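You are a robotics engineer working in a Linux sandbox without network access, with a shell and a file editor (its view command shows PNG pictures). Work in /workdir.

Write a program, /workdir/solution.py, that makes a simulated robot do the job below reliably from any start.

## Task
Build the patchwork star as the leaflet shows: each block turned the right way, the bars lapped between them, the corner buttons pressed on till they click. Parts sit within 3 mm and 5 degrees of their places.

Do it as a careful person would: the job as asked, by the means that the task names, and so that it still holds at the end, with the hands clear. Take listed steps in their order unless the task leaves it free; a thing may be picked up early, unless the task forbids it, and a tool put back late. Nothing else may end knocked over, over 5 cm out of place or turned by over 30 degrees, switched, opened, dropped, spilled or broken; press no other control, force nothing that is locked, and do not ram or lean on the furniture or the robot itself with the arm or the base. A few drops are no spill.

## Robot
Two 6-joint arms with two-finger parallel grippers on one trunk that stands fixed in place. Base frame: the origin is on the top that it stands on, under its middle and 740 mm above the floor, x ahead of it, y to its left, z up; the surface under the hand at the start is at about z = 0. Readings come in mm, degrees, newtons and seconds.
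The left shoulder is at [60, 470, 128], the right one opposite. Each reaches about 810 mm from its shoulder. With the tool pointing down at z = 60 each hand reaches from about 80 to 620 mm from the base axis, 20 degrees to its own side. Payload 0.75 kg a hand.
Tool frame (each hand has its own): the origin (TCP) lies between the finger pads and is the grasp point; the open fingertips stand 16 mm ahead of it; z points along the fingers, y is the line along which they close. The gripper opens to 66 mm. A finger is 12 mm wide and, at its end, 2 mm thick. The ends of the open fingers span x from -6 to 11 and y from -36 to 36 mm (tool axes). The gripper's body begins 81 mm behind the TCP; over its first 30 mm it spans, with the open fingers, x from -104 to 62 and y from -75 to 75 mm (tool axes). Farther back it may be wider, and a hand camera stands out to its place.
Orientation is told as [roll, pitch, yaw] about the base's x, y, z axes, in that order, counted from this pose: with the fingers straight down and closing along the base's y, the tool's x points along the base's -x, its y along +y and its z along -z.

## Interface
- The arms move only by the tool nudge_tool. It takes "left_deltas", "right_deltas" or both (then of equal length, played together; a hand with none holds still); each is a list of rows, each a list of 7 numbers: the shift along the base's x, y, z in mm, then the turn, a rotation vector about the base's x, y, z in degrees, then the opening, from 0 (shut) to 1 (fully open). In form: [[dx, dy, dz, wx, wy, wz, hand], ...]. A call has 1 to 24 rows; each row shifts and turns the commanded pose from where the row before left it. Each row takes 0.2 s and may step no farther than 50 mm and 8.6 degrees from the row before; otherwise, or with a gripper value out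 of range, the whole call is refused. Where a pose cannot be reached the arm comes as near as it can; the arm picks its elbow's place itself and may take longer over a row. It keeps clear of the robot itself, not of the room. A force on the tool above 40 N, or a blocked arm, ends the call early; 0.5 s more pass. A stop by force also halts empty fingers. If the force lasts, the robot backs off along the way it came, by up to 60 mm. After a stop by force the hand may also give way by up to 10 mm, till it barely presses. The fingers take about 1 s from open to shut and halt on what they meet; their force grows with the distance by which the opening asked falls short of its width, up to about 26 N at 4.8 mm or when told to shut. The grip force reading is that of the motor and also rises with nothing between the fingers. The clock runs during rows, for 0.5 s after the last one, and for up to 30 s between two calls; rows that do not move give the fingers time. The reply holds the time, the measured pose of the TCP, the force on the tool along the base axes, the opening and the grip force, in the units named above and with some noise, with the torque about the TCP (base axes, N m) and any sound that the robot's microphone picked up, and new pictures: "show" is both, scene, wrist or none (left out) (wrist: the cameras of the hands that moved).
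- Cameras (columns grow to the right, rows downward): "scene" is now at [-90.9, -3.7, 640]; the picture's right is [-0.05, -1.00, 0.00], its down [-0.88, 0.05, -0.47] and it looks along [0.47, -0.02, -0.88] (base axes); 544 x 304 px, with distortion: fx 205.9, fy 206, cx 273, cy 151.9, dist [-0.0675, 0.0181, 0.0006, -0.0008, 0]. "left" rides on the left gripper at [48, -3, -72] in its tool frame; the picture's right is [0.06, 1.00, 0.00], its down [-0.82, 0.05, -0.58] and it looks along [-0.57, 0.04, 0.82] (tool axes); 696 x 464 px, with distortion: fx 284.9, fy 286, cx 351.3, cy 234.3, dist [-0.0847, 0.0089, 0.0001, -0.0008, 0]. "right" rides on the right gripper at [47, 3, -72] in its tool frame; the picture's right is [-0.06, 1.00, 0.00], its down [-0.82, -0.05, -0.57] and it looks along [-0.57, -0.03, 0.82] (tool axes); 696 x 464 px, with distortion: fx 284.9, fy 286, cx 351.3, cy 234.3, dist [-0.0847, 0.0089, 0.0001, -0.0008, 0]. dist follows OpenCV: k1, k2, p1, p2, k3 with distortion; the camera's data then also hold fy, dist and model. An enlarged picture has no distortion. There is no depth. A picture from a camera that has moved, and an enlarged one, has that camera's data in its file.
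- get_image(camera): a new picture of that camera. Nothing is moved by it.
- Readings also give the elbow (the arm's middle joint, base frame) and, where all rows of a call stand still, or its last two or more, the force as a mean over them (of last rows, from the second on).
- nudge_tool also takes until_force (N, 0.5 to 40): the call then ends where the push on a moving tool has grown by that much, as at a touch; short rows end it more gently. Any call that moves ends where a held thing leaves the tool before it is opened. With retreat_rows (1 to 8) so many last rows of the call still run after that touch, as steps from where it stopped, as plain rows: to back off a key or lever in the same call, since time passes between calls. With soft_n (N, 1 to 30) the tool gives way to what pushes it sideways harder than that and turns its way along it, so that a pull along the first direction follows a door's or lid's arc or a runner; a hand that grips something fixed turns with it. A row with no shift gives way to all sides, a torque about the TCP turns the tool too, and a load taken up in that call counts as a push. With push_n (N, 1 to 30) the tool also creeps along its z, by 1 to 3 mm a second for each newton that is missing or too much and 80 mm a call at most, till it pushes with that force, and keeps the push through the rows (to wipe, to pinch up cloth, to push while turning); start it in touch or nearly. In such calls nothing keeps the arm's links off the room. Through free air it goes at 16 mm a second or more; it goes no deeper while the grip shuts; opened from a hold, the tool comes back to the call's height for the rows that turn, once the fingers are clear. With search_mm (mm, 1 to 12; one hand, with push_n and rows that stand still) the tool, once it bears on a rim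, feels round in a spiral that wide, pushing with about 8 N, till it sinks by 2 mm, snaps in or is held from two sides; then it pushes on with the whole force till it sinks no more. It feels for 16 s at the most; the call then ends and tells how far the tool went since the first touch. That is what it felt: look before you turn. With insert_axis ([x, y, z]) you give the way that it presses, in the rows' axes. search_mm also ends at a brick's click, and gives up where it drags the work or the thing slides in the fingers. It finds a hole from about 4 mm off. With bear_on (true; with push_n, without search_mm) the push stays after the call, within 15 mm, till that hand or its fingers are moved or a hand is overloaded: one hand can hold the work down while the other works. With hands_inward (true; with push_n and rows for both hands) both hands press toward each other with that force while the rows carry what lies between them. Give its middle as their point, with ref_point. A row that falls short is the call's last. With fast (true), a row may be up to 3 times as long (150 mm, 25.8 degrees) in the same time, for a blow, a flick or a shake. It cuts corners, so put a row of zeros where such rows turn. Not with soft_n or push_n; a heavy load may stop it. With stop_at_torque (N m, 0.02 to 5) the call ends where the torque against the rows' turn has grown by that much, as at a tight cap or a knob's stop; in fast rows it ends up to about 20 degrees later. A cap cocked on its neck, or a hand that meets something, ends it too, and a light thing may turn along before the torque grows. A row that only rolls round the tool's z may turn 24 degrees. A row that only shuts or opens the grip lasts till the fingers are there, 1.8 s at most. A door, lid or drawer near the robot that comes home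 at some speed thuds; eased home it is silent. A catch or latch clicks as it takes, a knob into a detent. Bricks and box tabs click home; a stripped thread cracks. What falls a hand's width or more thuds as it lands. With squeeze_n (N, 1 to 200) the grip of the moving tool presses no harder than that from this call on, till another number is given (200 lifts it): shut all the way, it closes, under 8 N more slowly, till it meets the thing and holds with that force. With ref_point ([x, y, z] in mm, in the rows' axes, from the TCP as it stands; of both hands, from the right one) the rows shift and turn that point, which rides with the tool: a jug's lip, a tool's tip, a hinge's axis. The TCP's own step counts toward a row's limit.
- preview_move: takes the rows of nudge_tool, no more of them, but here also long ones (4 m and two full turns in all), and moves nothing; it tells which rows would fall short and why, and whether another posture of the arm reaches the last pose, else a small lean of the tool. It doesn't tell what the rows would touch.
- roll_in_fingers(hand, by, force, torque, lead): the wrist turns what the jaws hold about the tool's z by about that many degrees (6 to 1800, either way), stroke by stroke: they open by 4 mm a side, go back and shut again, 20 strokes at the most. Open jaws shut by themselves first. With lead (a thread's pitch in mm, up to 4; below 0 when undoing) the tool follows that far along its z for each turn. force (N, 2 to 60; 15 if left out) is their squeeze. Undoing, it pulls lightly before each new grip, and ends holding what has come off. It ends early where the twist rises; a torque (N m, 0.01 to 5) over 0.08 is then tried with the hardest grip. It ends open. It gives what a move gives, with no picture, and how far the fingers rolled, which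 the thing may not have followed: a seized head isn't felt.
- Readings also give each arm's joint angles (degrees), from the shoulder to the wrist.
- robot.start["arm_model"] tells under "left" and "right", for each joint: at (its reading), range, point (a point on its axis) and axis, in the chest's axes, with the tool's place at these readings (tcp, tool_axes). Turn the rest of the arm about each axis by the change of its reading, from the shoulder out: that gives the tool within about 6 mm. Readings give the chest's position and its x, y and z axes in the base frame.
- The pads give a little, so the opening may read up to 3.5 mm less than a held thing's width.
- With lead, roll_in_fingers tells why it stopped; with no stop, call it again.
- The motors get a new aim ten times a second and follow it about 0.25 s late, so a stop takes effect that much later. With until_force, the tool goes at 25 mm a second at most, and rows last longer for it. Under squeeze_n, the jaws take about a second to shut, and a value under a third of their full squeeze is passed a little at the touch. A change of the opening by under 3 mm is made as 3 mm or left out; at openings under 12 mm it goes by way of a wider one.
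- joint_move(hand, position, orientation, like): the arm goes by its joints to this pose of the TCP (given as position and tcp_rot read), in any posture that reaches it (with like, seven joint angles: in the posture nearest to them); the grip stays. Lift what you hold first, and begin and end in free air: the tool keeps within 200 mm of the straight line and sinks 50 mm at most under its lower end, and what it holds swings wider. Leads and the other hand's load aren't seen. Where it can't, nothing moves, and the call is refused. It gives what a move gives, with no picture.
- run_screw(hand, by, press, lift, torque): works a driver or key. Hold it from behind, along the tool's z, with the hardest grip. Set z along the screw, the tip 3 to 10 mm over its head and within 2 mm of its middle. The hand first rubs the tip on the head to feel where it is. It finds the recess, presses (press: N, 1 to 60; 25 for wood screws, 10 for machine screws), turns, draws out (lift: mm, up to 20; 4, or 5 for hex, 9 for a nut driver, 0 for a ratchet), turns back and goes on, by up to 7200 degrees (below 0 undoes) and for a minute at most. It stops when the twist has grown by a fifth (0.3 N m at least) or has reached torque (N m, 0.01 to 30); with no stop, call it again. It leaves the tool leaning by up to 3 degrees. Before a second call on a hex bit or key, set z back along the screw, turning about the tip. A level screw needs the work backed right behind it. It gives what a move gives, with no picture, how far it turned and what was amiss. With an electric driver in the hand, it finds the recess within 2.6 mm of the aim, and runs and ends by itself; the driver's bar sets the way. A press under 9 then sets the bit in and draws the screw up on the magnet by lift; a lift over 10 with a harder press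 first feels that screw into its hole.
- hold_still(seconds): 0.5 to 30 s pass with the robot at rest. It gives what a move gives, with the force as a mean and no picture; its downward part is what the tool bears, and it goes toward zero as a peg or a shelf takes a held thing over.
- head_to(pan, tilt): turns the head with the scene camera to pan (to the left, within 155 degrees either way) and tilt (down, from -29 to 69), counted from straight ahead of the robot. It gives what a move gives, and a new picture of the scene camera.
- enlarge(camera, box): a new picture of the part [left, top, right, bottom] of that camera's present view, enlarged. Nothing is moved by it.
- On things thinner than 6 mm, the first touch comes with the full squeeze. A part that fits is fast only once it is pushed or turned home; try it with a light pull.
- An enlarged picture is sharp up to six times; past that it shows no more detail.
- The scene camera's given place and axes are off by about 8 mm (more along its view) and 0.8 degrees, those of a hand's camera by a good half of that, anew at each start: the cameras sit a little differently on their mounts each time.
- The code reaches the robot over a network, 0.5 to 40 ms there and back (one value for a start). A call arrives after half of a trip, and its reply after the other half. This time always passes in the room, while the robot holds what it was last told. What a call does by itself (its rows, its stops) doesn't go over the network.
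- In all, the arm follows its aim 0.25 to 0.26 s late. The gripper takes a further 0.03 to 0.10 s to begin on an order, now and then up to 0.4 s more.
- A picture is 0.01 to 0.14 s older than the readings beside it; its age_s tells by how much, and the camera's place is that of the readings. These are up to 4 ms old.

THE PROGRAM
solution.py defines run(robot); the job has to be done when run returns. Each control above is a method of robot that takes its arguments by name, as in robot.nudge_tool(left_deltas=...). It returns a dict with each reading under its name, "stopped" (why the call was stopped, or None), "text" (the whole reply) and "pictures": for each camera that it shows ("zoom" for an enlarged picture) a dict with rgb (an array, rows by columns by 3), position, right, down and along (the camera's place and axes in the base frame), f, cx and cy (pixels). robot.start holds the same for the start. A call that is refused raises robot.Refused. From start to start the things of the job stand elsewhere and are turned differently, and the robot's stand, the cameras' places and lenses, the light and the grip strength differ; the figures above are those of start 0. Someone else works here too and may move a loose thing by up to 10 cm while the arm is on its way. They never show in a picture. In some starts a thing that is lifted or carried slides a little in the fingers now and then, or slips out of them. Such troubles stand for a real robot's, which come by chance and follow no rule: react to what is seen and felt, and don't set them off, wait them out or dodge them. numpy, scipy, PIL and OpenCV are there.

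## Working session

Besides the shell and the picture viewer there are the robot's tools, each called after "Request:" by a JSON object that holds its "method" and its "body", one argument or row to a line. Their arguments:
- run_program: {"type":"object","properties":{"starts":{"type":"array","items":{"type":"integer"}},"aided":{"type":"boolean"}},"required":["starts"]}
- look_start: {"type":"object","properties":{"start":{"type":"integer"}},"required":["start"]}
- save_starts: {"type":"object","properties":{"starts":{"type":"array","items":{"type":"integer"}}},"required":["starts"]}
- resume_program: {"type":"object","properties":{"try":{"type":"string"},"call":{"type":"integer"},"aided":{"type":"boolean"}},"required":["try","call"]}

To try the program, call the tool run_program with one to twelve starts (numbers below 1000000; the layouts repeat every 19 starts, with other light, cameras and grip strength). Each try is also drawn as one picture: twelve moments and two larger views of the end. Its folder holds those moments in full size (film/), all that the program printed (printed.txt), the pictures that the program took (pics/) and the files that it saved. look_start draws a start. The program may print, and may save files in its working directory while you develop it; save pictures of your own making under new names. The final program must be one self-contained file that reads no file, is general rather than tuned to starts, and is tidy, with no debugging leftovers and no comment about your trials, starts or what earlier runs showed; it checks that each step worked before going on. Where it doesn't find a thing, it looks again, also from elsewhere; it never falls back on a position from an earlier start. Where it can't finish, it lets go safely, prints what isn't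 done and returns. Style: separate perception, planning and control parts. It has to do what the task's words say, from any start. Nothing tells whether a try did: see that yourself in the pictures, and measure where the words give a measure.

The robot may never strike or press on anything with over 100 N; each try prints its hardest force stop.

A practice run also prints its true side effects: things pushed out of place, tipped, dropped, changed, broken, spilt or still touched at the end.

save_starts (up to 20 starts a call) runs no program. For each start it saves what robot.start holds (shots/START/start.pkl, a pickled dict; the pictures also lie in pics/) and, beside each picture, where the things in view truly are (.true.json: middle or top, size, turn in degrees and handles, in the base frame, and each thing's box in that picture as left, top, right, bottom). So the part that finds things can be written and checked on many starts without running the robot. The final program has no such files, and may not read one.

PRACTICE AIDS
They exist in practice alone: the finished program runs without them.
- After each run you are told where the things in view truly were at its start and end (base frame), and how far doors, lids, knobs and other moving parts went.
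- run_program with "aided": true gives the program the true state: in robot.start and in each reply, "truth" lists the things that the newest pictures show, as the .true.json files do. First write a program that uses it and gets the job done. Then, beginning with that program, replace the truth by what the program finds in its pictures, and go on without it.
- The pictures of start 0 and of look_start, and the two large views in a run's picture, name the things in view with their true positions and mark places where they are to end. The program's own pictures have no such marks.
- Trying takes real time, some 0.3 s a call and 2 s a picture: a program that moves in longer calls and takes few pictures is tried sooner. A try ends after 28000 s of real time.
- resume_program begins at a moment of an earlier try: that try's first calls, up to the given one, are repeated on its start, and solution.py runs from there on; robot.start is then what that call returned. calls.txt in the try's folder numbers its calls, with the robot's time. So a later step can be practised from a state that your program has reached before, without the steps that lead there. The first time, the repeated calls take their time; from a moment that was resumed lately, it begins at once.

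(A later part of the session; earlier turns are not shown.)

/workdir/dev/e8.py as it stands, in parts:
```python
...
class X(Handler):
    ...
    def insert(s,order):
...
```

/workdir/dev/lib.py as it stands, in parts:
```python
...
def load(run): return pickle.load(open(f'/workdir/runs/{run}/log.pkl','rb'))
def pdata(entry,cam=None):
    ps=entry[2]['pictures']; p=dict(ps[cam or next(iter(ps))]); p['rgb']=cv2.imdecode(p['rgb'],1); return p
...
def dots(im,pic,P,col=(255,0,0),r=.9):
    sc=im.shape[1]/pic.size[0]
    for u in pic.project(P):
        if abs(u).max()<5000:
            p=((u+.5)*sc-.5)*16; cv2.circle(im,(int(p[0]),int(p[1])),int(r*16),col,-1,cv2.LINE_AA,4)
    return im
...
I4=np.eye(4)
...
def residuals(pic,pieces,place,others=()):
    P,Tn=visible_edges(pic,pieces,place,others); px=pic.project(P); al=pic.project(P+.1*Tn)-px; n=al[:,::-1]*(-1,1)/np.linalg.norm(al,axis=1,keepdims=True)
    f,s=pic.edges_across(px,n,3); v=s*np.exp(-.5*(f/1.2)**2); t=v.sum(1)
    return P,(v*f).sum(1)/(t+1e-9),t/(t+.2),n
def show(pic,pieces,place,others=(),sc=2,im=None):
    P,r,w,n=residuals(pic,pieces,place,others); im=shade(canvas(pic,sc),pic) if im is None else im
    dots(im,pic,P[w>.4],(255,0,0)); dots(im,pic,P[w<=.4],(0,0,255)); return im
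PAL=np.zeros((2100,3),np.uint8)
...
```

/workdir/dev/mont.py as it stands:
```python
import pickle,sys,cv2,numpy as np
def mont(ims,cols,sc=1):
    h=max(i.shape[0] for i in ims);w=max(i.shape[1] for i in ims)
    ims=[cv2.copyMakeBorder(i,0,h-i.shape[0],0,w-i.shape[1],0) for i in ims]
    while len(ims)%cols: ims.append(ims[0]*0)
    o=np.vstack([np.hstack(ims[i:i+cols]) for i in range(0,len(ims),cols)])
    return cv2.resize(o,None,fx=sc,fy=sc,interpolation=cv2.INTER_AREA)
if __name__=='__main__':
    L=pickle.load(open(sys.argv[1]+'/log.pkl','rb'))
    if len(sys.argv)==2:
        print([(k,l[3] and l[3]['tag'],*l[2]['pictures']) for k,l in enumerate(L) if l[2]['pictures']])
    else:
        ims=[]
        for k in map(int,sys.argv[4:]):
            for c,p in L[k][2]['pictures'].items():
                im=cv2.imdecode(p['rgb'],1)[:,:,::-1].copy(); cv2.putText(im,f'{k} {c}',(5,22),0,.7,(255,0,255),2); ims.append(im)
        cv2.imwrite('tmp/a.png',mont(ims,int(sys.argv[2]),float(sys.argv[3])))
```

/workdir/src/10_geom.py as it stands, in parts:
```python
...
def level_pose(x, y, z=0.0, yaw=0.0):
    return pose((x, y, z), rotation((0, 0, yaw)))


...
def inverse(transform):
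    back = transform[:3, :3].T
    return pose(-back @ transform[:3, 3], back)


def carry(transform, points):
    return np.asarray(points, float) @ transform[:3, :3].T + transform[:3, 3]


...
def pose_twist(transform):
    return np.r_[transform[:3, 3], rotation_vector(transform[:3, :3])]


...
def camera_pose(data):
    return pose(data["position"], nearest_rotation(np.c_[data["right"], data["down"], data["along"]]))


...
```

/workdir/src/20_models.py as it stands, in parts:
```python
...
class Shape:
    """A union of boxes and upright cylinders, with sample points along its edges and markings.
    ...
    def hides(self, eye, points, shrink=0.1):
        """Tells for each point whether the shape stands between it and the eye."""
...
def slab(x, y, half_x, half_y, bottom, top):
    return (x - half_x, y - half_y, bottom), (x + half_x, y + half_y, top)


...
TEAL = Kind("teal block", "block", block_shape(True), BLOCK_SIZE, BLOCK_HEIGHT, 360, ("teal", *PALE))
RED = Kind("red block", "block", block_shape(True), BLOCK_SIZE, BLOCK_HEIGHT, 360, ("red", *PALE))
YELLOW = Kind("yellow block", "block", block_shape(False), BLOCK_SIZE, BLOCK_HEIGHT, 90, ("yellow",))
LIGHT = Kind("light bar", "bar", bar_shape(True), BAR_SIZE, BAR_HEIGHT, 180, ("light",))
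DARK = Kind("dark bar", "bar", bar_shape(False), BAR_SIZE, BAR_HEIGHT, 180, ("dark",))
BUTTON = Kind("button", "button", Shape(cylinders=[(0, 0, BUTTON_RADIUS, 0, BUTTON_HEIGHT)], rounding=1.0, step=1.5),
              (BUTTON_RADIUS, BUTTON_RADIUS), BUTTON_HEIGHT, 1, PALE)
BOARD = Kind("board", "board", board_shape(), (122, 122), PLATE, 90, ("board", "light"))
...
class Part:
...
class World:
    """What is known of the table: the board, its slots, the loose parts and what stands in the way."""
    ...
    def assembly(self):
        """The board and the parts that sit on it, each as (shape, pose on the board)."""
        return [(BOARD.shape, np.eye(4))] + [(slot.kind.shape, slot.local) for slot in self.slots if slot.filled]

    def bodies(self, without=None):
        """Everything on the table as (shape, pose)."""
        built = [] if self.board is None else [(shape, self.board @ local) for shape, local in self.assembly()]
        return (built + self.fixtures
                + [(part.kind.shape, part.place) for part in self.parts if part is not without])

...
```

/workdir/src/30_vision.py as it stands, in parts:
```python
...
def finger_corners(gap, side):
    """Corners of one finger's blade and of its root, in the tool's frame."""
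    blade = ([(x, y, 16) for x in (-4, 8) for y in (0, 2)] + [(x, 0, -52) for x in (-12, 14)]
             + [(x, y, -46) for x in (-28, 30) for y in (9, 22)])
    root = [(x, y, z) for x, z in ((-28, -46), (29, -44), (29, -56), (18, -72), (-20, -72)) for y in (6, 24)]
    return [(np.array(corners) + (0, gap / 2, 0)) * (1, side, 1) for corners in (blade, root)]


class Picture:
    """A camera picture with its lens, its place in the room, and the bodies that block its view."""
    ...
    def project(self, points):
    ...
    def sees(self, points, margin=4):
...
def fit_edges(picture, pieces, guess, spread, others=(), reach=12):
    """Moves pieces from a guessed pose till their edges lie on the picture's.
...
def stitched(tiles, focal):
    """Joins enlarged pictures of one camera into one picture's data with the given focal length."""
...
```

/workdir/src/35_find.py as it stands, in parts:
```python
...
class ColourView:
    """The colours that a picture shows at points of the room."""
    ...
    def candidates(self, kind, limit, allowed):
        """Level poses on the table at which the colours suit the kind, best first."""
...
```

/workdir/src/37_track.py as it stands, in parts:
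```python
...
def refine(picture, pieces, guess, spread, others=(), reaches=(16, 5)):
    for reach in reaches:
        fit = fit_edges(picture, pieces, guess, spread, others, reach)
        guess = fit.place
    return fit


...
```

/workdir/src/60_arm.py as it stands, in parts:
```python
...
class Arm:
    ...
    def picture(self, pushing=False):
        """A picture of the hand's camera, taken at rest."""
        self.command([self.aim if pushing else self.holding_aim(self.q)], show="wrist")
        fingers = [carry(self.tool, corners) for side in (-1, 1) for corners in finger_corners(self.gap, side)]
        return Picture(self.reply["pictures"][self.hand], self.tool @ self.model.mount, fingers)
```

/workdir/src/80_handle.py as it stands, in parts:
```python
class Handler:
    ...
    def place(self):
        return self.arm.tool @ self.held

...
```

```bash
cd /workdir && cat >> dev/lib.py <<'E'
KINDS={k.name:k for k in (TEAL,RED,YELLOW,LIGHT,DARK,BUTTON)}
def notes(run): return pickle.load(open(f'/workdir/runs/{run}/notes.pkl','rb'))
def looked(L,N,k):
    n=[x[2] for x in N if x[0]==k and x[1] in('look','check')][0]; h=n['hand']
    pic=Picture(pdata(L[k],h),n['cam'],[carry(n['tool'],c) for s in(-1,1) for c in finger_corners(L[k][2][h+'_finger_gap'],s)])
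    w=World(board=n['board'])
    for s,f in zip(w.slots,n['filled']): s.filled=f
    return pic,w,KINDS[n['kind']],n
def overlay(L,N,k,sc=2):
    pic,w,kind,n=looked(L,N,k); im=show(pic,w.assembly(),w.board,[(kind.shape,n['place'])],sc)
    P,r,t,_=residuals(pic,[(kind.shape,I4)],n['place'],w.bodies()); dots(im,pic,P[t>.4],(0,255,255)); dots(im,pic,P[t<=.4],(255,0,255)); return im
E
cat > dev/ov.py <<'E'
import sys; sys.path.insert(0,'/workdir/dev')
from lib import *
L=load(sys.argv[1]); N=notes(sys.argv[1])
cv2.imwrite('tmp/a.png',mont([overlay(L,N,int(k)) for k in sys.argv[4:]],int(sys.argv[2]),float(sys.argv[3])))
E
python3 dev/ov.py 012_start1 1 1 375
```

```text
(no output)
```

View /workdir/tmp/a.png

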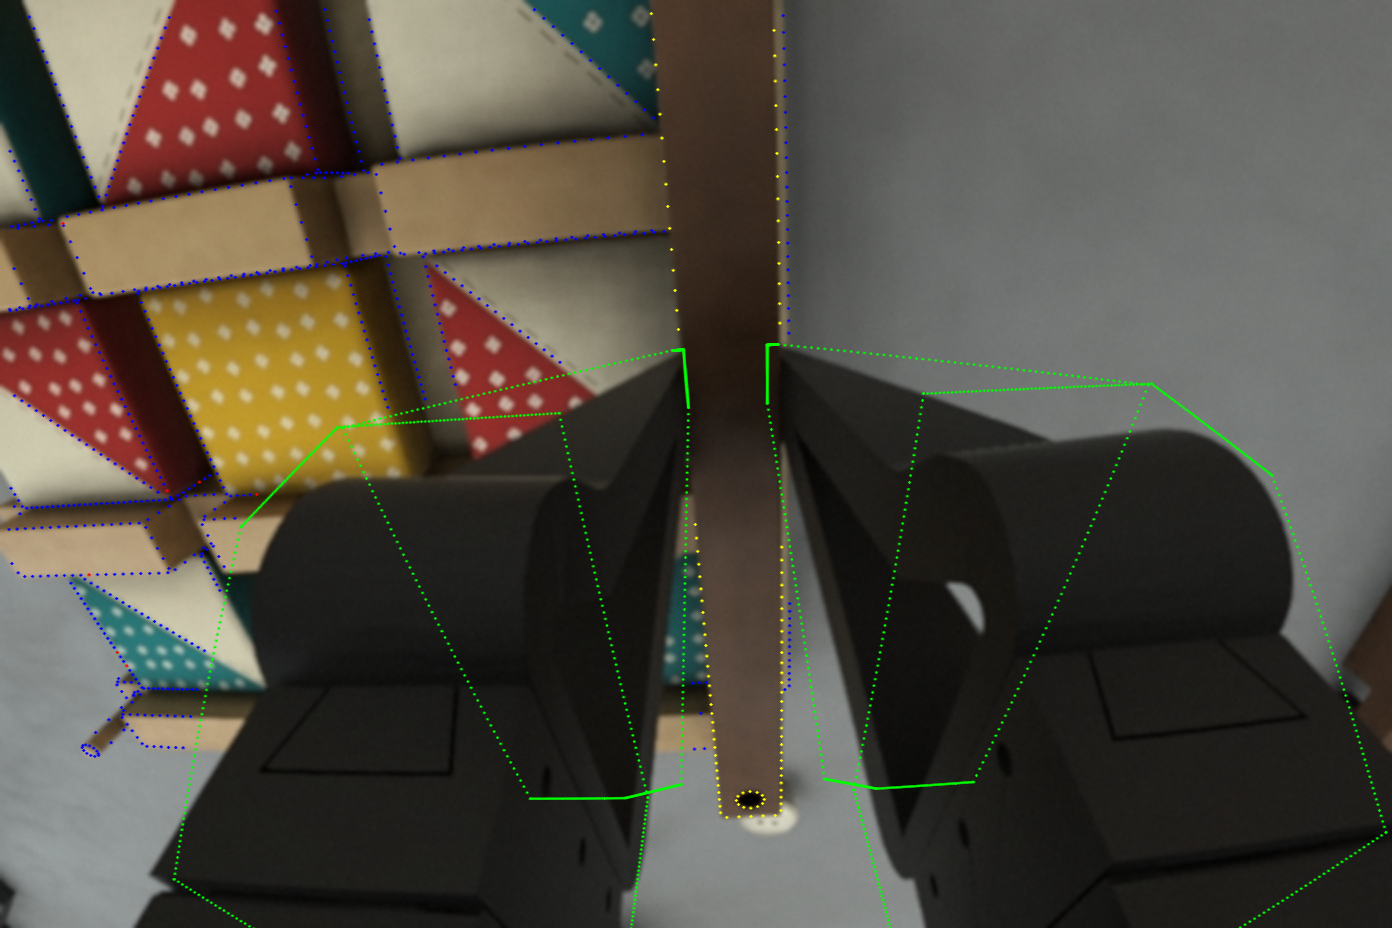

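```bash
cd /workdir && cat > tmp/an13.py <<'E'
import sys; sys.path.insert(0,'dev')
from lib import *
for run,lo,hi in (('012_start1',358,420),('012_start5',398,420),('012_start5',440,500)):
  L=load(run); N=notes(run); print(run)
  for k,what,n in N:
    if what!='look' or not lo<=k<=hi: continue
    F=np.array(L[k][2][n['hand']+'_force'])
    pic,w,kind,n=looked(L,N,k); e=pose_twist(inverse(n['seat'])@n['place'])
    if F[2]>3 and e[2]>20:
        g=n['seat']@level_pose(e[0],e[1],22.5,e[5]); f=refine(pic,[(kind.shape,I4)],g,(3,3,.01,.01,.01,3),reaches=(8,4))
        e2=pose_twist(inverse(n['seat'])@f.place)
        print(k,'free',e,'contact',e2[[0,1,5]],'ends y %.2f %.2f'%(e2[1]+1.86*e2[5],e2[1]-1.86*e2[5]),'F',F,np.array(L[k][2][n['hand']+'_moment']))
    elif lo>=440: print(k,'     ',e,F)
E
python3 tmp/an13.py; tail -8 runs/012_start5/dbg.txt
```

```text
012_start1
364 free [-1.99 -0.41 22.68 -0.2   0.46 -0.08] contact [-2.91 -0.3  -0.11] ends y -0.51 -0.09 F [-0.9 -1.7  6.9] [ 0.04 -0.08 -0.03]
370 free [-1.1  -0.63 22.63 -0.09  0.37 -0.25] contact [-1.83 -0.58 -0.26] ends y -1.07 -0.09 F [-0.2 -1.  10.2] [-0.01  0.   -0.03]
375 free [-0.34 -0.16 22.34  0.03  0.33 -0.15] contact [-1.45 -0.16 -0.15] ends y -0.44 0.12 F [-1.6 -2.8  9.9] [-0.1   0.11  0.04]
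380 free [-0.42  0.12 22.06 -0.19  0.4   0.17] contact [-2.16  0.2   0.17] ends y 0.52 -0.12 F [-2.1 -2.5  5.4] [-0.08  0.07 -0.02]
386 free [-0.91 -0.28 22.36 -0.06  0.33 -0.12] contact [-2.04 -0.26 -0.13] ends y -0.50 -0.03 F [-0.7 -0.8 10.6] [-0.07  0.14 -0.05]
391 free [-1.13 -0.26 22.49  0.13  0.25 -0.1 ] contact [-1.83 -0.33 -0.1 ] ends y -0.51 -0.15 F [-2.2 -2.  11.1] [-0.05  0.18 -0.06]
396 free [ 0.39 -0.78 21.61 -0.07  0.37 -0.19] contact [-2.07 -0.76 -0.19] ends y -1.11 -0.40 F [-2.2 -0.3  8. ] [-0.11  0.1  -0.09]
402 free [-1.41 -0.8  22.4  -0.29  0.27 -0.17] contact [-2.29 -0.66 -0.18] ends y -1.00 -0.33 F [-2.2 -2.9 14. ] [-0.12  0.11 -0.09]
407 free [-1.63 -0.36 22.45  0.03  0.31 -0.09] contact [-2.56 -0.37 -0.1 ] ends y -0.55 -0.18 F [-0.9 -0.6 10. ] [-0.02  0.19 -0.12]
412 free [-0.17 -0.83 21.94  0.07  0.18 -0.19] contact [-1.66 -0.89 -0.2 ] ends y -1.25 -0.52 F [-2.1 -2.   6.2] [-0.07 -0.12 -0.02]
012_start5
406 free [-0.53 -0.9  23.83 -0.15  1.26  0.23] contact [-1.7  -0.85  0.23] ends y -0.42 -1.29 F [-2.9 -1.9  9.4] [-0.08 -0.15 -0.01]
012_start5
451       [-0.77 -0.44 59.74 -0.06 -1.07  0.61] [ 2.2 -0.5 -0.6]
454       [-0.7  -0.03 27.81  0.    0.22  0.1 ] [ 1.3 -0.2 -1.5]
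457 free [ 0.08 -0.31 22.57  0.01 -0.63 -0.15] contact [ 2.07 -0.33 -0.16] ends y -0.63 -0.03 F [-1.6  0.9 12.3] [ 0.07  0.38 -0.05]
459       [-0.81 -1.08 30.51  0.14 -0.02 -0.16] [0.1 0.8 0. ]
462 free [-3.35 -1.63 23.51 -0.35 -0.75  0.15] contact [-2.76 -1.52  0.11] ends y -1.32 -1.72 F [-2.5  2.3 10.5] [0.11 0.16 0.01]
464       [-3.71 -1.11 27.66  0.23  0.22  0.24] [ 2.5 -2.1 -1.4]
467 free [-2.47 -1.62 23.22  0.07 -0.61  0.39] contact [-1.82 -1.68  0.38] ends y -0.97 -2.38 F [4.7 0.2 4.4] [-0.12 -0.15  0.1 ]
470       [-3.43 -0.57 29.7  -0.27  1.17 -0.51] [ 3.  -0.5 -2.7]
473 free [-6.08 -1.37 23.21  0.07 -0.55 -0.06] contact [-5.77 -1.44 -0.09] ends y -1.61 -1.27 F [ 3.7  2.3 14.6] [ 0.16  0.25 -0.02]
475       [-2.98  0.84 27.18 -0.11  0.26 -1.49] [ 3.6 -0.2 -1.3]
478 free [-9.83 -0.14 22.55  0.01 -0.17 -0.55] contact [-9.65 -0.15 -0.55] ends y -1.17 0.87 F [ 0.7  2.4 16. ] [0.13 0.25 0.02]
480       [-8.92  1.3  27.79 -0.31 -0.02 -1.99] [ 3.8 -0.1 -1.3]
483 free [-14.53   0.13  23.1    0.34  -0.08  -1.25] contact [-15.97  -0.02  -1.24] ends y -2.33 2.30 F [ 2.5  2.3 13.8] [ 0.08 -0.03  0.03]
485       [-15.8    0.04  28.33  -0.     0.09  -2.57] [3.2 0.1 0.3]
488 free [-21.     0.42  23.21   0.27  -0.36  -2.17] contact [-22.42   0.3   -2.18] ends y -3.77 4.36 F [ 3.4  3.2 18.2] [0.18 0.13 0.1 ]
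486 ready [-2.81 -0.16 25.88  0.24] [ 6.2 -0.4  3.2]
487 tap [-3.08 -0.38 23.58  0.31] [ 2.1  3.5 18. ]
488   held 0.88 [-5.19 -0.07  0.01 -0.01 -0.65  0.2 ]
488   board 0.84 469 [ 0.05 -7.79  0.13  0.25 -0.17  2.67]
488 look [-21.     0.42  23.88  -2.17] [ 3.4  3.2 18.2]
490   held 0.91 [10.16 -0.12 -1.16 -0.01 -0.45  0.03]
490   board 0.55 528 [  3.95 -10.03  -2.38  -0.12  -0.43   1.92]
490 SETBACK the board is not where it was
```

```bash
cd /workdir && cat > tmp/an14.py <<'E'
import sys; sys.path.insert(0,'dev')
from lib import *
ims=[]
for run in ('012_start1','012_start5'):
    L=load(run); E=[l for l in L if l[0]=='enlarge'][-4:]; d=[pdata(l) for l in E]; print([x['rgb'].shape for x in d],[x['f'] for x in d])
    p=Picture(stitched(d,620),camera_pose(d[0])); u=p.project(np.array([[350,50,20.]]))[0].astype(int)
    ims.append(cv2.resize(p.rgb[max(0,u[1]-190):u[1]+150,u[0]-200:u[0]+200,::-1].clip(0,255).astype(np.uint8),None,fx=2,fy=2,interpolation=cv2.INTER_CUBIC))
cv2.imwrite('tmp/a.png',mont(ims,2))
E
python3 tmp/an14.py
```

```text
[(307, 544, 3), (307, 544, 3), (307, 544, 3), (307, 544, 3)] [575.0, 575.8, 574.6, 575.4]
[(307, 544, 3), (307, 544, 3), (307, 544, 3), (307, 544, 3)] [575.6, 576.5, 575.8, 576.5]
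```

View /workdir/tmp/a.png

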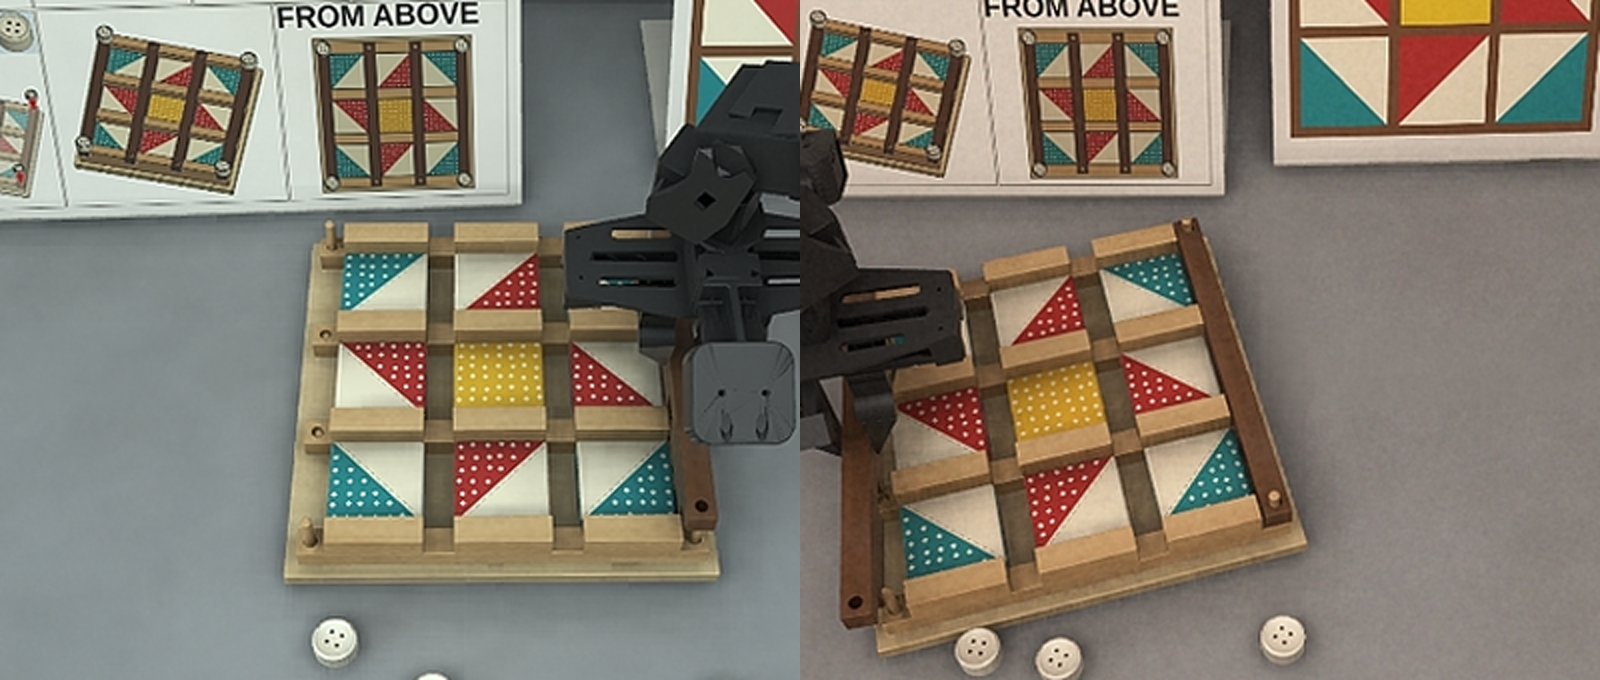

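```bash
cd /workdir && f(){ awk -v a=$2 -v b=$3 '$1>=a && $1<=b' runs/$1/dbg.txt | grep -v "held\|board\|hover\|gripp\|at part" | cut -c1-80; }; f 012_start1 278 347; f 012_start5 272 296;  f 012_start5 366 384; cat > tmp/an15.py <<'E'
import sys; sys.path.insert(0,'dev')
from lib import *
ims=[]
for run in ('012_start1','012_start5'):
  L=load(run); N=notes(run); best=[]
  for k,what,n in N:
    if what!='look' or 'block' not in n['kind']: continue
    pic,w,kind,n=looked(L,N,k)
    for x,y,r,b,t in BOARD.shape.cylinders:
        P=carry(w.board,[[x,y,t]])
        if pic.sees(P,30)[0] and not kind.shape.hides(carry(inverse(n['place']),pic.place[:3,3]),carry(inverse(n['place']),P))[0]: best.append((np.linalg.norm(P[0]-pic.place[:3,3]),k,pic,pic.project(P)[0].astype(int)))
  for d,k,pic,u in sorted(best,key=lambda b:b[0])[:4]:
    ims.append(cv2.resize(pic.rgb[u[1]-28:u[1]+28,u[0]-28:u[0]+28,::-1],None,fx=6,fy=6,interpolation=cv2.INTER_CUBIC)); print(d,k)
cv2.imwrite('tmp/a.png',mont(ims,4))
E
python3 tmp/an15.py
```

```text
279 look [-1.79  0.38 39.04  0.56] [ 1.6  1.9 -0.9]
280 ready [ 0.52 -1.12 41.11  0.01] [-0.8 -2.9 -1.2]
281 tap [ 0.3  -0.34 34.51 -0.17] [ 0.4 -0.2  1.1]
282 look [ 0.31 -0.42 34.16 -0.21] [ 0.5 -0.5  0.8]
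283 sink [-0.24  0.   31.17 -0.21] [0.1 0.2 0.7] 
284 sink [-0.19 -0.15 26.57 -0.04] [-0.7 -0.5  0.7] 
285 look [-0.14 -0.14 25.71  0.07] [-1.   0.5  0. ]
286 sink [ 0.79  0.14 23.41  0.12] [0.4 0.7 0.9] 
287 sink [ 0.39  0.09 19.09  0.15] [0.  0.5 1.3] 
288 look [ 0.07 -0.07 18.47  0.09] [0.2 0.  0.4]
289 sink [-0.27  0.01 14.74  0.08] [ 0.1 -0.1  1. ] 
290 sink [ 0.04  0.01 10.63  0.05] [-0.1  0.   0.4] 
291 look [ 0.05 -0.22 10.61  0.06] [-0.6  0.3  0.7]
292 sink [-0.19 -0.15  6.53  0.11] [0.2 0.7 1.3] 
293 sink [-0.45 -0.53  5.07 -0.02] [-1.  -0.4 -0.1] 
294 look [-0.28 -0.45  4.91 -0.04] [ 0.1 -0.5  0.5]
294 RESULT light bar [   0.  -106.5] tries 1
298 CHECK 0.99 [-0.02  0.29  0.53 -0.11  0.04 -0.12]
298 MOVE right light bar [  0.  -35.5] lean 10.0 reach 538.45
307 look [ 0.23  0.19 61.53  0.1 ] [0.6 0.9 0.3]
310 look [ 0.19  0.95 23.64  0.14] [-0.3  0.4 -1.1]
311 ready [ 0.33 -1.08 22.38 -0.14] [-1.8 -2.8 -0.5]
312 tap [-0.61  0.34 13.64 -0.06] [0.2 0.2 0.7]
313 look [-0.82  0.38 13.98  0.02] [-0.4 -0.6  0. ]
314 sink [-0.55  0.19 11.44  0.02] [-0.2 -0.6  1.4] 
315 sink [-0.13 -0.33  6.85 -0.  ] [0.8 0.3 0.1] 
316 look [ 0.02 -0.15  6.57  0.11] [0.6 0.3 0.2]
317 sink [ 0.32 -0.31  5.18  0.11] [-0.2  0.   1.3] 
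318 look [ 0.18 -0.27  4.62  0.09] [-0.8  0.1  0.8]
318 RESULT light bar [  0.  -35.5] tries 1
322 CHECK 0.98 [-0.04 -0.01 -0.29 -0.06  0.51 -0.01]
322 MOVE right light bar [ 0.  35.5] lean 10.0 reach 577.52
332 look [-0.05 -0.6  61.19 -0.1 ] [-0.8  0.6 -0.7]
335 look [-0.97 -0.6  23.83  0.22] [ 0.8  0.9 -0.6]
336 ready [ 1.73  0.54 20.01  0.23] [3.9 3.5 0.1]
337 tap [-0.08  0.38 16.69 -0.26] [-0.5  0.1  2.2]
338 look [-0.24  0.46 16.68 -0.31] [ 0.3 -0.4  1.9]
339 sink [ 0.13  0.17 10.4  -0.24] [-1.3 -0.8  0.5] 
340 look [ 0.48 -0.12  9.02 -0.19] [-0.6 -0.2 -0.7]
341 sink [-0.09  0.38  7.14 -0.03] [-1.1 -0.7  0.6] 
342 sink [-0.27  0.5   5.7  -0.02] [-0.9 -0.6  0.8] 
343 look [-0.12  0.3   5.12 -0.02] [0.9 0.6 0.1]
343 RESULT light bar [ 0.  35.5] tries 1
347 CHECK 0.99 [-0.02 -0.27  0.81  0.19  0.27 -0.03]
347 MOVE right dark bar [106.5   0. ] lean 10.0 reach 472.7
274 look [-0.73  0.93 43.07  0.05] [-1.3 -3.3 -2. ]
275 ready [ 0.58  0.46 33.74  0.12] [ 3.   7.6 -0.4]
276 tap [ 0.54  0.32 33.48  0.11] [ 2.5  6.8 -0.2]
277 look [ 0.78 -0.07 33.32  0.07] [2.9 4.8 0.5]
278 sink [ 0.76 -0.07 33.52  0.07] [ 0.3  1.  -2.5] 
279 sink [-0.43  0.34 34.71 -0.  ] [ 0.7 -0.5  0.5] 
280 sink [-1.1   0.89 33.5  -0.07] [ 0.8 -0.9  2. ] 
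281 sink [-0.36  0.3  26.   -0.01] [1.  4.1 0.1] 
282 look [ 0.7  -0.07 23.41  0.05] [ 0.5  1.7 -0.8]
283 sink [-0.13  0.19 24.52  0.02] [ 1.3  0.4 -0.4] 
284 sink [-0.22  0.06 21.93 -0.06] [0.8 1.2 1.4] 
285 sink [-0.28  0.54 20.24 -0.07] [0.9 0.6 1. ] 
286 sink [-0.22  0.42 17.62  0.02] [0.8 0.6 1.4] 
287 sink [-0.22  0.54 14.34 -0.09] [1.2 0.6 1. ] 
288 look [-0.26  0.66 13.59 -0.06] [ 0.6  0.9 -0.2]
289 sink [0.34 0.09 8.21 0.07] [ 0.8  2.8 -0.2] 
290 sink [-0.29  0.14  8.57  0.05] [0.8 0.5 0.6] 
291 sink [-0.06  0.11  5.58  0.01] [0.4 1.3 1.3] 
292 look [0.09 0.17 4.63 0.11] [1.7 0.9 0.4]
292 RESULT light bar [   0.  -106.5] tries 1
296 CHECK 0.99 [-0.2  -0.14  0.82  0.13 -0.01 -0.02]
296 MOVE right light bar None lean 0.0 reach 434.17
368 look [ 2.44  0.08 60.03 -0.  ] [-0.1 -0.9 -1.3]
374 look [ 2.1   0.8  24.24  0.08] [-1.2  0.9 -0.7]
375 ready [ 0.21 -0.23 20.19  0.34] [0.3 0.2 0.2]
376 tap [ 0.26  0.39 15.16 -0.08] [1.  0.4 0.2]
377 look [ 0.4   0.44 15.2  -0.01] [-0.1 -0.3  0.4]
378 sink [ 0.59 -0.05 11.16  0.08] [0.7 0.  1.5] 
379 sink [ 0.71  0.44  7.06 -0.02] [ 0.3  0.2 -0.4] 
380 look [ 0.63  0.34  6.46 -0.02] [ 0.  -0.4  1.5]
381 sink [ 0.47  0.36  5.53 -0.03] [0.1 0.4 1.1] 
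382 look [ 0.61  0.34  5.24 -0.03] [0.2 0.  0.1]
382 RESULT light bar [ 0.  35.5] tries 1
76.6046436874256 133
98.71138993610694 195
101.50350815324809 64
106.21834620016634 219
87.5730161402341 63
89.38005306602994 151
89.53999684291627 180
94.43226939521679 157
```

View /workdir/tmp/a.png

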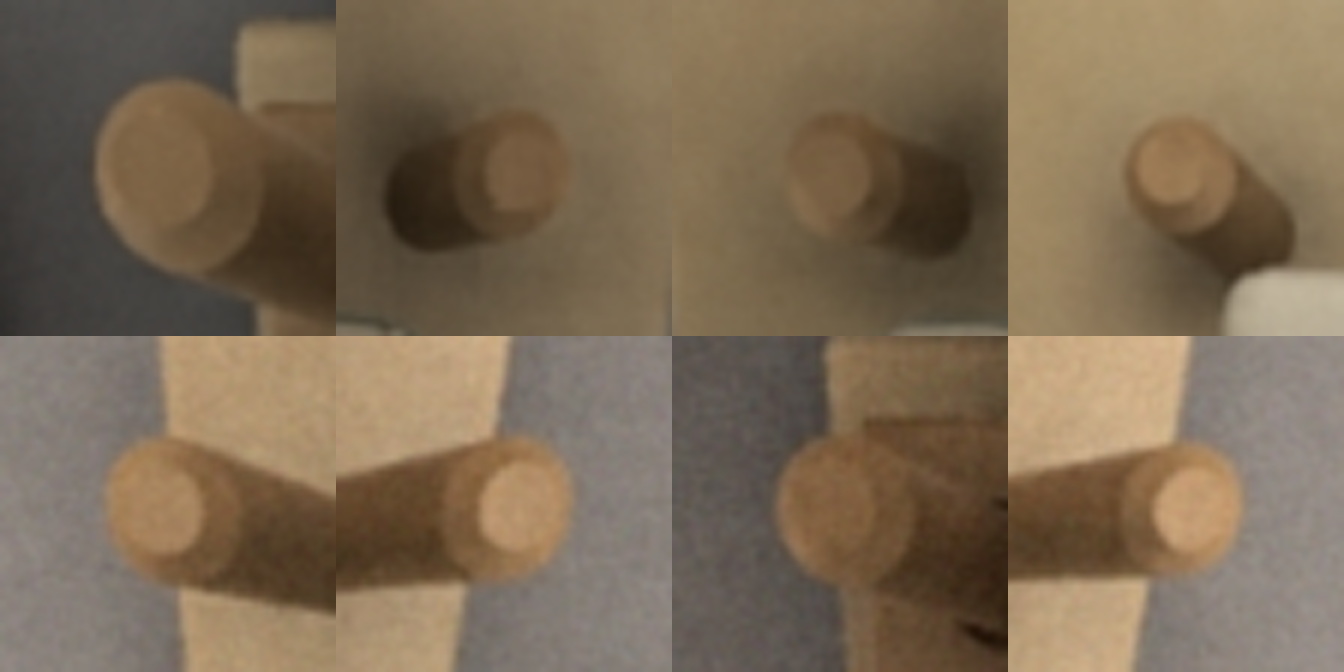

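```bash
cd /workdir && cat >> dev/lib.py <<'E'
def state(N,k):
    n=[x[2] for x in N if x[0]<=k and x[1]=='state'][-1]; w=World(board=n['board'])
    for s,f in zip(w.slots,n['filled']): s.filled=f
    w.parts=[Part(KINDS[a],T) for a,T in n['parts']]; w.fixtures=[(Shape(b,step=100),T) for b,T in n['fixtures']]
    return w,n
def overviews(L): return [k for k,l in enumerate(L) if l[0]=='head_to' and k+4<len(L) and all(x[0]=='enlarge' for x in L[k+1:k+5])]
def overview(L,N,k):
    w,n=state(N,max(k,[x[0] for x in N if x[1]=='state'][0])); p=Picture(stitched([pdata(l) for l in L[k+1:k+5]],600),camera_pose(pdata(L[k],'scene'))@n['head'])
    return ColourView(p,n['whites']['scene']),w
def u8(im): return im.clip(0,255).astype(np.uint8)
E
cat > tmp/an16.py <<'E'
import sys; sys.path.insert(0,'dev')
from lib import *
run='012_start12'; L=load(run); N=notes(run); print(overviews(L)); k=overviews(L)[3]
v,w=overview(L,N,k)
print([pose_twist(c) for c in v.candidates(BOARD,2,on_table)], pose_twist(w.board))
f=fit_edges(v.picture,w.assembly(),w.board,(8,8,8,.8,.8,3),reach=8); print(f.quality,pose_twist(f.place))
cv2.imwrite('tmp/a.png',np.vstack([u8(v.picture.rgb[:,:,::-1]),PAL[v.map]]))
E
python3 tmp/an16.py
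```

```text
[3, 42, 47, 52, 111, 116, 121]
[array([352., -36.,   0.,   0.,   0.,  84.]), array([392., -44.,   0.,   0.,   0.,  84.])] [352.03 -40.32   0.    -0.    -0.   -95.54]
0.9970760233918129 [349.5  -38.93   0.52   0.02   0.03 -95.59]
```

View /workdir/tmp/a.png

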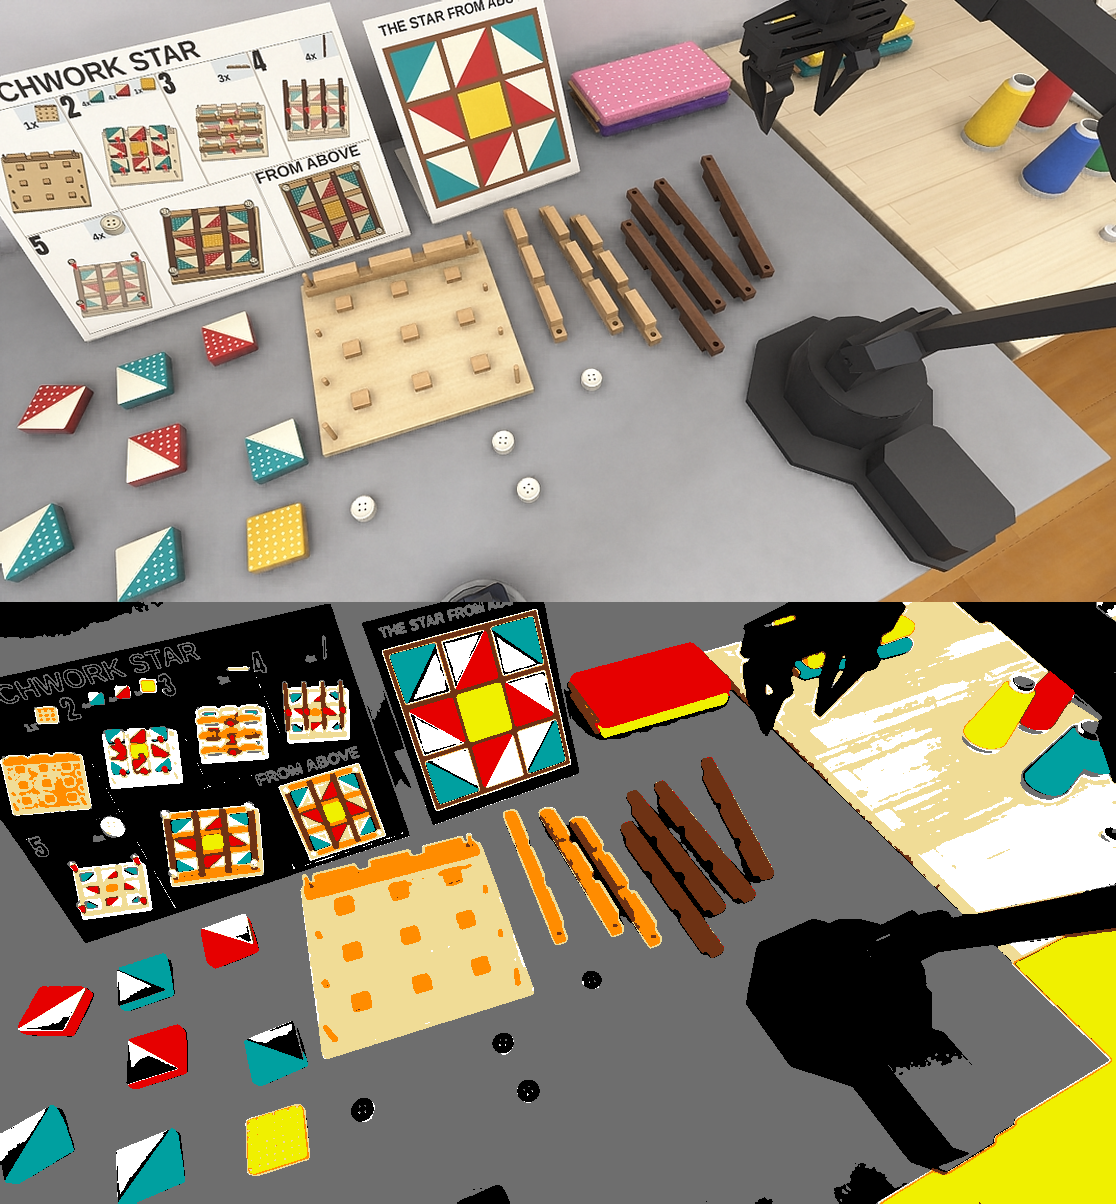

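```bash
cd /workdir && sed -i 's/k=overviews(L)\[3\]/k=111/; s/^cv2.imwrite.*/cv2.imwrite("tmp\/a.png",cv2.resize(u8(v.picture.rgb[:,:,::-1]),None,fx=.8,fy=.8)); print([fit_edges(v.picture,w.assembly(),c@level_pose(0,0,0,y),(8,8,8,.8,.8,3),reach=8).quality for c in v.candidates(BOARD,2,on_table) for y in (0,90,180,270)])/' tmp/an16.py && python3 tmp/an16.py
```

```text
[3, 42, 47, 52, 111, 116, 121]
[array([376., -44.,   0.,   0.,   0.,  84.]), array([320., -36.,   0.,   0.,   0.,  84.])] [352.27 -40.56   0.    -0.    -0.   -95.56]
0.9886765746638358 [352.24 -40.28  -0.3    0.03  -0.17 -95.61]
[0.40713324360699865, 0.4239350912778905, 0.4996461429582449, 0.4478319783197832, 0.31245791245791243, 0.3665768194070081, 0.3877118644067797, 0.37069547602970965]
```

View /workdir/tmp/a.png

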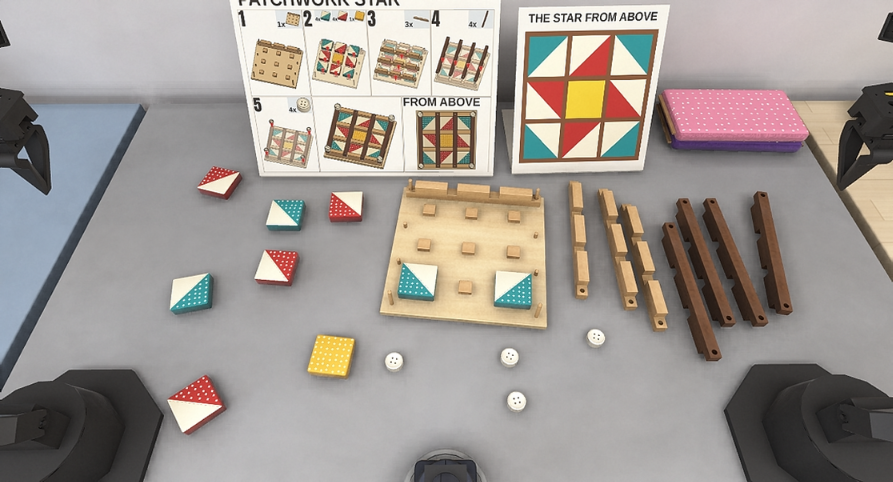

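```bash
cd /workdir && for s in 1 5; do grep -A6 "MOVE.* bar" runs/012_start$s/dbg.txt | grep "MOVE\|held\|hover" | cut -c1-100; done; cat > tmp/an17.py <<'E'
import sys; sys.path.insert(0,'dev')
from lib import *
V=[]
for run in ('012_start0','012_start1','012_start5','012_start12'):
  L=load(run); N=notes(run)
  V+=[looked(L,N,k) for k,what,n in N if what=='check' and 'block' in n['kind']]
for half,rd,ln,ht in ((27,1.5,0,18),(27,2,0,18),(27,2.5,0,18),(27,3,0,18),(26.75,1.5,0,18),(26.5,1.5,0,18),(26.5,1,0,18)):
    R=[]
    for pic,w,kind,n in V:
        e=half-3; sh=Shape([slab(0,0,half,half,0,ht)],rounding=rd,step=2.,lines=[((-e+ln,e+ln,ht),(e+ln,-e+ln,ht))]*(kind is not YELLOW))
        f=refine(pic,[(sh,I4)],n['seat'],(1,1,3,3,3,1),w.bodies(),(4,3)); P,r,t,_=residuals(pic,[(sh,I4)],f.place,w.bodies())
        d=pose_twist(inverse(n['seat'])@f.place); cam=carry(inverse(n['seat']),pic.place[:3,3]); u=cam[:2]/np.linalg.norm(cam[:2])
        top=carry(inverse(n['seat'])@f.place,[0,0,18])
        R.append([top[:2]@u,d[2],np.hypot(d[3],d[4]),np.sqrt(np.average(r**2,weights=t)),top[0]+top[1]])
    print(half,rd,ln,ht,'toward cam, z, tilt, rms, diag',np.mean(R,0),np.std(R,0))
E
python3 tmp/an17.py
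```

```text
265 MOVE right light bar [   0.  -106.5] lean 0.0 reach 508.62
268 hover light bar right 0.96 [ 0.62 -0.24 -0.1  -0.11  0.24 -0.19]
274   held 0.98 [ 0.07  0.57  0.78 -0.06  0.08  0.44]
276   held 0.97 [ 0.18  0.02  0.12 -0.02 -0.08  0.04]
298 MOVE right light bar [  0.  -35.5] lean 10.0 reach 538.45
300 hover light bar right 0.98 [ 0.04 -0.34 -0.31  0.14 -0.2  -0.12]
305   held 1.0 [ 1.33 -0.07 -0.14  0.07 -0.62  0.18]
307   held 0.95 [-0.29  0.05 -0.06  0.02  0.28  0.07]
322 MOVE right light bar [ 0.  35.5] lean 10.0 reach 577.52
324 hover light bar right 0.98 [ 0.62 -0.4  -0.63 -0.13  0.13 -0.12]
330   held 1.0 [-1.49  0.21 -0.26 -0.11  0.41  0.22]
332   held 0.93 [ 0.1  -0.08  0.25 -0.06  0.21  0.09]
347 MOVE right dark bar [106.5   0. ] lean 10.0 reach 472.7
349 hover dark bar right 1.0 [ 0.75  0.49 -1.39  0.    0.17 -0.19]
355   held 0.99 [ 2.33  0.   -0.15 -0.    1.82  0.05]
358   held 1.0 [-2.36 -0.04  0.42  0.   -0.75  0.09]
257 MOVE right light bar [   0.  -106.5] lean 22.0 reach 639.13
262 hover light bar right 1.0 [ 0.79  0.62 -0.62 -0.02 -0.16  0.15]
268   held 0.98 [-0.02  1.   -0.74 -0.08 -0.48 -0.04]
271   held 1.0 [ 0.12 -0.06  0.15 -0.09 -0.05  0.07]
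296 MOVE right light bar None lean 0.0 reach 434.17
298 hover light bar right 0.98 [-2.06 -0.36 -1.69  0.01  0.02  0.06]
303   held 0.99 [-0.47  0.01  0.98  0.01  0.13  0.03]
305   held 1.0 [ 0.45 -0.04 -0.4   0.   -0.38  0.04]
310 MOVE left light bar [  0.  -35.5] lean 0.0 reach 458.41
313 hover light bar left 0.99 [ 2.06 -0.96 -1.68 -0.07  0.1  -0.06]
318   held 0.98 [-0.95  0.85  2.02 -0.04  0.43 -0.45]
320   held 0.97 [ 0.02  0.01  0.03 -0.01 -0.1   0.01]
336 MOVE right light bar None lean 10.0 reach 473.81
340 hover light bar right 0.9 [ 2.45  0.25 -1.2  -0.01 -0.09  0.15]
347   held 0.98 [-0.11 -0.63 -0.6   0.01 -0.5  -0.12]
350   held 1.0 [-0.03 -0.02 -0.16  0.01 -0.23  0.03]
355 MOVE left light bar [ 0.  35.5] lean 10.0 reach 509.91
358 hover light bar left 0.99 [-1.06  1.32 -1.69  0.12 -0.17 -0.09]
365   held 1.0 [ 0.42  0.22  1.18  0.02 -0.48  0.19]
368   held 0.98 [0.18 0.06 0.04 0.08 0.17 0.03]
386 MOVE right dark bar [106.5   0. ] lean 10.0 reach 588.72
389 hover dark bar right 1.0 [-1.83 -0.36 -2.7  -0.    0.14  0.07]
395   held 1.0 [ 2.57 -0.1   0.38  0.01  0.92  0.13]
398   held 1.0 [-1.71  0.    0.07  0.   -0.68  0.03]
423 MOVE right dark bar None lean 0.0 reach 434.17
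426 hover dark bar right 1.0 [-1.92 -0.07 -3.15 -0.    0.13  0.08]
431   held 0.98 [ 2.18  0.03  0.57 -0.    0.61 -0.08]
433   held 1.0 [-2.73  0.04  0.27 -0.   -0.68  0.05]
438 MOVE left dark bar [-106.5    0. ] lean 0.0 reach 416.83
441 hover dark bar left 1.0 [ 2.04 -1.02 -1.3   0.   -0.08 -0.05]
449   held 1.0 [-2.57  0.36 -1.05 -0.01 -0.08  0.05]
451   held 0.99 [-1.15 -0.14 -0.34  0.   -0.22  0.05]
27 1.5 0 18 toward cam, z, tilt, rms, diag [-0.11 -1.09  1.69  0.36  0.22] [0.26 0.4  0.8  0.12 0.45]
27 2 0 18 toward cam, z, tilt, rms, diag [-0.05 -0.64  1.73  0.36  0.2 ] [0.25 0.39 0.81 0.11 0.42]
27 2.5 0 18 toward cam, z, tilt, rms, diag [-0.01 -0.16  2.01  0.4   0.18] [0.25 0.45 0.99 0.17 0.4 ]
27 3 0 18 toward cam, z, tilt, rms, diag [0.03 0.24 1.88 0.39 0.17] [0.29 0.41 0.95 0.15 0.41]
26.75 1.5 0 18 toward cam, z, tilt, rms, diag [0.05 0.19 1.64 0.37 0.21] [0.27 0.4  0.74 0.11 0.36]
26.5 1.5 0 18 toward cam, z, tilt, rms, diag [0.21 1.47 1.62 0.37 0.22] [0.35 0.42 0.7  0.12 0.38]
26.5 1 0 18 toward cam, z, tilt, rms, diag [0.17 1.02 1.64 0.35 0.22] [0.34 0.41 0.73 0.09 0.36]
```

```bash
cd /workdir && cat > tmp/an18.py <<'E'
import sys; sys.path.insert(0,'dev')
from lib import *
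import lib
VB=[];VD=[];VL=[];VO=[]
for run in ('012_start0','012_start1','012_start5','012_start12'):
  L=load(run); N=notes(run)
  VB+=[looked(L,N,k) for k,what,n in N if what=='check' and 'block' in n['kind']]
  VL+=[looked(L,N,k) for k,what,n in N if what=='check' and 'bar' in n['kind']]
  VD+=[looked(L,N,k) for k,what,n in N if what=='look' and 'dark' in n['kind'] and L[k][2][n['hand']+'_force'][2]>4 and k<460 and not 411<k<420]
def edges(g):
  def edges_across(self, pixels, normals, reach):
        if getattr(self,'g',None)!=g: self.g=g; self.lin=cv2.GaussianBlur((self.rgb.astype(np.float32)/255)**g,(0,0),.6)
        steps = np.arange(-reach - 1, reach + 1.01, 0.5)
        lines = pixels[:, None] + steps[:, None] * normals[:, None]
        sideways = normals[:, None, ::-1] * (1, -1)
        smp=lambda p: cv2.remap(self.lin,p.astype(np.float32),None,cv2.INTER_LINEAR,borderMode=cv2.BORDER_REPLICATE)
        profile = sum(smp(lines + k * sideways) for k in (-1.5, 0, 1.5)) / 3+(12/255 if g==1 else .012)
        change, colour = profile[:, 2:] - profile[:, :-2], profile[:, 1:-1]
        level = np.linalg.norm(colour, axis=2)
        light = (change * colour).sum(2) / level
        strength = np.sqrt(np.maximum(12 * (change ** 2).sum(2) - 11 * light ** 2, 0))
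        before, here, after = strength[:, :-2], strength[:, 1:-1], strength[:, 2:]
        contrast = here / level[:, 1:-1]/g
        peak = (here > before) & (here >= after) & (contrast > 0.025)
        places = steps[2:-2] + 0.25 * (before - after) / np.minimum(before - 2 * here + after, -1e-9)
        return np.where(peak, places, 0), np.where(peak, np.minimum(contrast / 0.12, 1), 0)
  return edges_across
for g in (1,1.5,2.2):
    Picture.edges_across=edges(g); print('gamma',g)
    for name,V,sp in (('block',VB,(1,1,3,3,3,1)),('bar',VL,(3,3,3,.3,3,1)),('dark held',VD,(3,3,3,.1,3,3))):
      R=[]
      for pic,w,kind,n in V:
        b=refine(pic,w.assembly(),w.board,(3,3,2,.3,.3,1),[(kind.shape,n['place'])],(4,)); seat=b.place@inverse(w.board)@n['seat']
        P,r,t,_=residuals(pic,w.assembly(),b.place,[(kind.shape,n['place'])]); rb=np.sqrt(np.average(r**2,weights=t))
        f=refine(pic,[(kind.shape,I4)],n['place'],sp,w.bodies(),(4,3)); P,r,t,_=residuals(pic,[(kind.shape,I4)],f.place,w.bodies())
        d=pose_twist(inverse(seat)@f.place); s=np.sign(carry(inverse(seat),pic.place[:3,3])[0])
        R.append([d[0]*s,d[2],np.hypot(d[3],d[4]),d[4]*s,np.sqrt(np.average(r**2,weights=t)),rb,b.quality,b.place[2,3]])
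      print('  ',name,'x z tilt pitch rms boardrms q bz',np.mean(R,0),np.std(R,0))
E
python3 tmp/an18.py
```

```text
gamma 1
   block x z tilt pitch rms boardrms q bz [ 0.02 -1.14  1.77 -0.37  0.37  0.55  0.95 -0.15] [0.37 0.38 0.85 1.45 0.13 0.14 0.03 0.25]
   bar x z tilt pitch rms boardrms q bz [ 0.06  0.29  0.36  0.05  0.38  0.76  0.86 -0.03] [0.25 0.61 0.21 0.39 0.04 0.07 0.04 0.19]
   dark held x z tilt pitch rms boardrms q bz [ 0.84 22.5   0.48 -0.46  0.38  0.8   0.81 -0.47] [0.68 0.53 0.27 0.27 0.04 0.05 0.02 0.27]
gamma 1.5
   block x z tilt pitch rms boardrms q bz [ 0.01 -0.96  1.45  0.02  0.35  0.53  0.95 -0.15] [0.31 0.44 0.89 1.06 0.1  0.12 0.03 0.26]
   bar x z tilt pitch rms boardrms q bz [-0.07 -0.26  0.4   0.26  0.33  0.75  0.86 -0.01] [0.27 0.59 0.25 0.37 0.06 0.06 0.04 0.21]
   dark held x z tilt pitch rms boardrms q bz [ 1.51 22.59  0.4  -0.34  0.27  0.78  0.85 -0.54] [0.79 0.59 0.25 0.27 0.03 0.04 0.02 0.25]
gamma 2.2
   block x z tilt pitch rms boardrms q bz [-0.1  -1.05  0.87  0.19  0.36  0.52  0.94 -0.16] [0.29 0.31 0.54 0.54 0.14 0.1  0.03 0.25]
   bar x z tilt pitch rms boardrms q bz [-0.2  -0.77  0.55  0.52  0.36  0.77  0.85  0.01] [0.31 0.62 0.31 0.34 0.04 0.06 0.05 0.2 ]
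   dark held x z tilt pitch rms boardrms q bz [ 2.26 22.8   0.35 -0.22  0.22  0.78  0.86 -0.62] [0.84 0.64 0.24 0.28 0.02 0.03 0.02 0.19]
```

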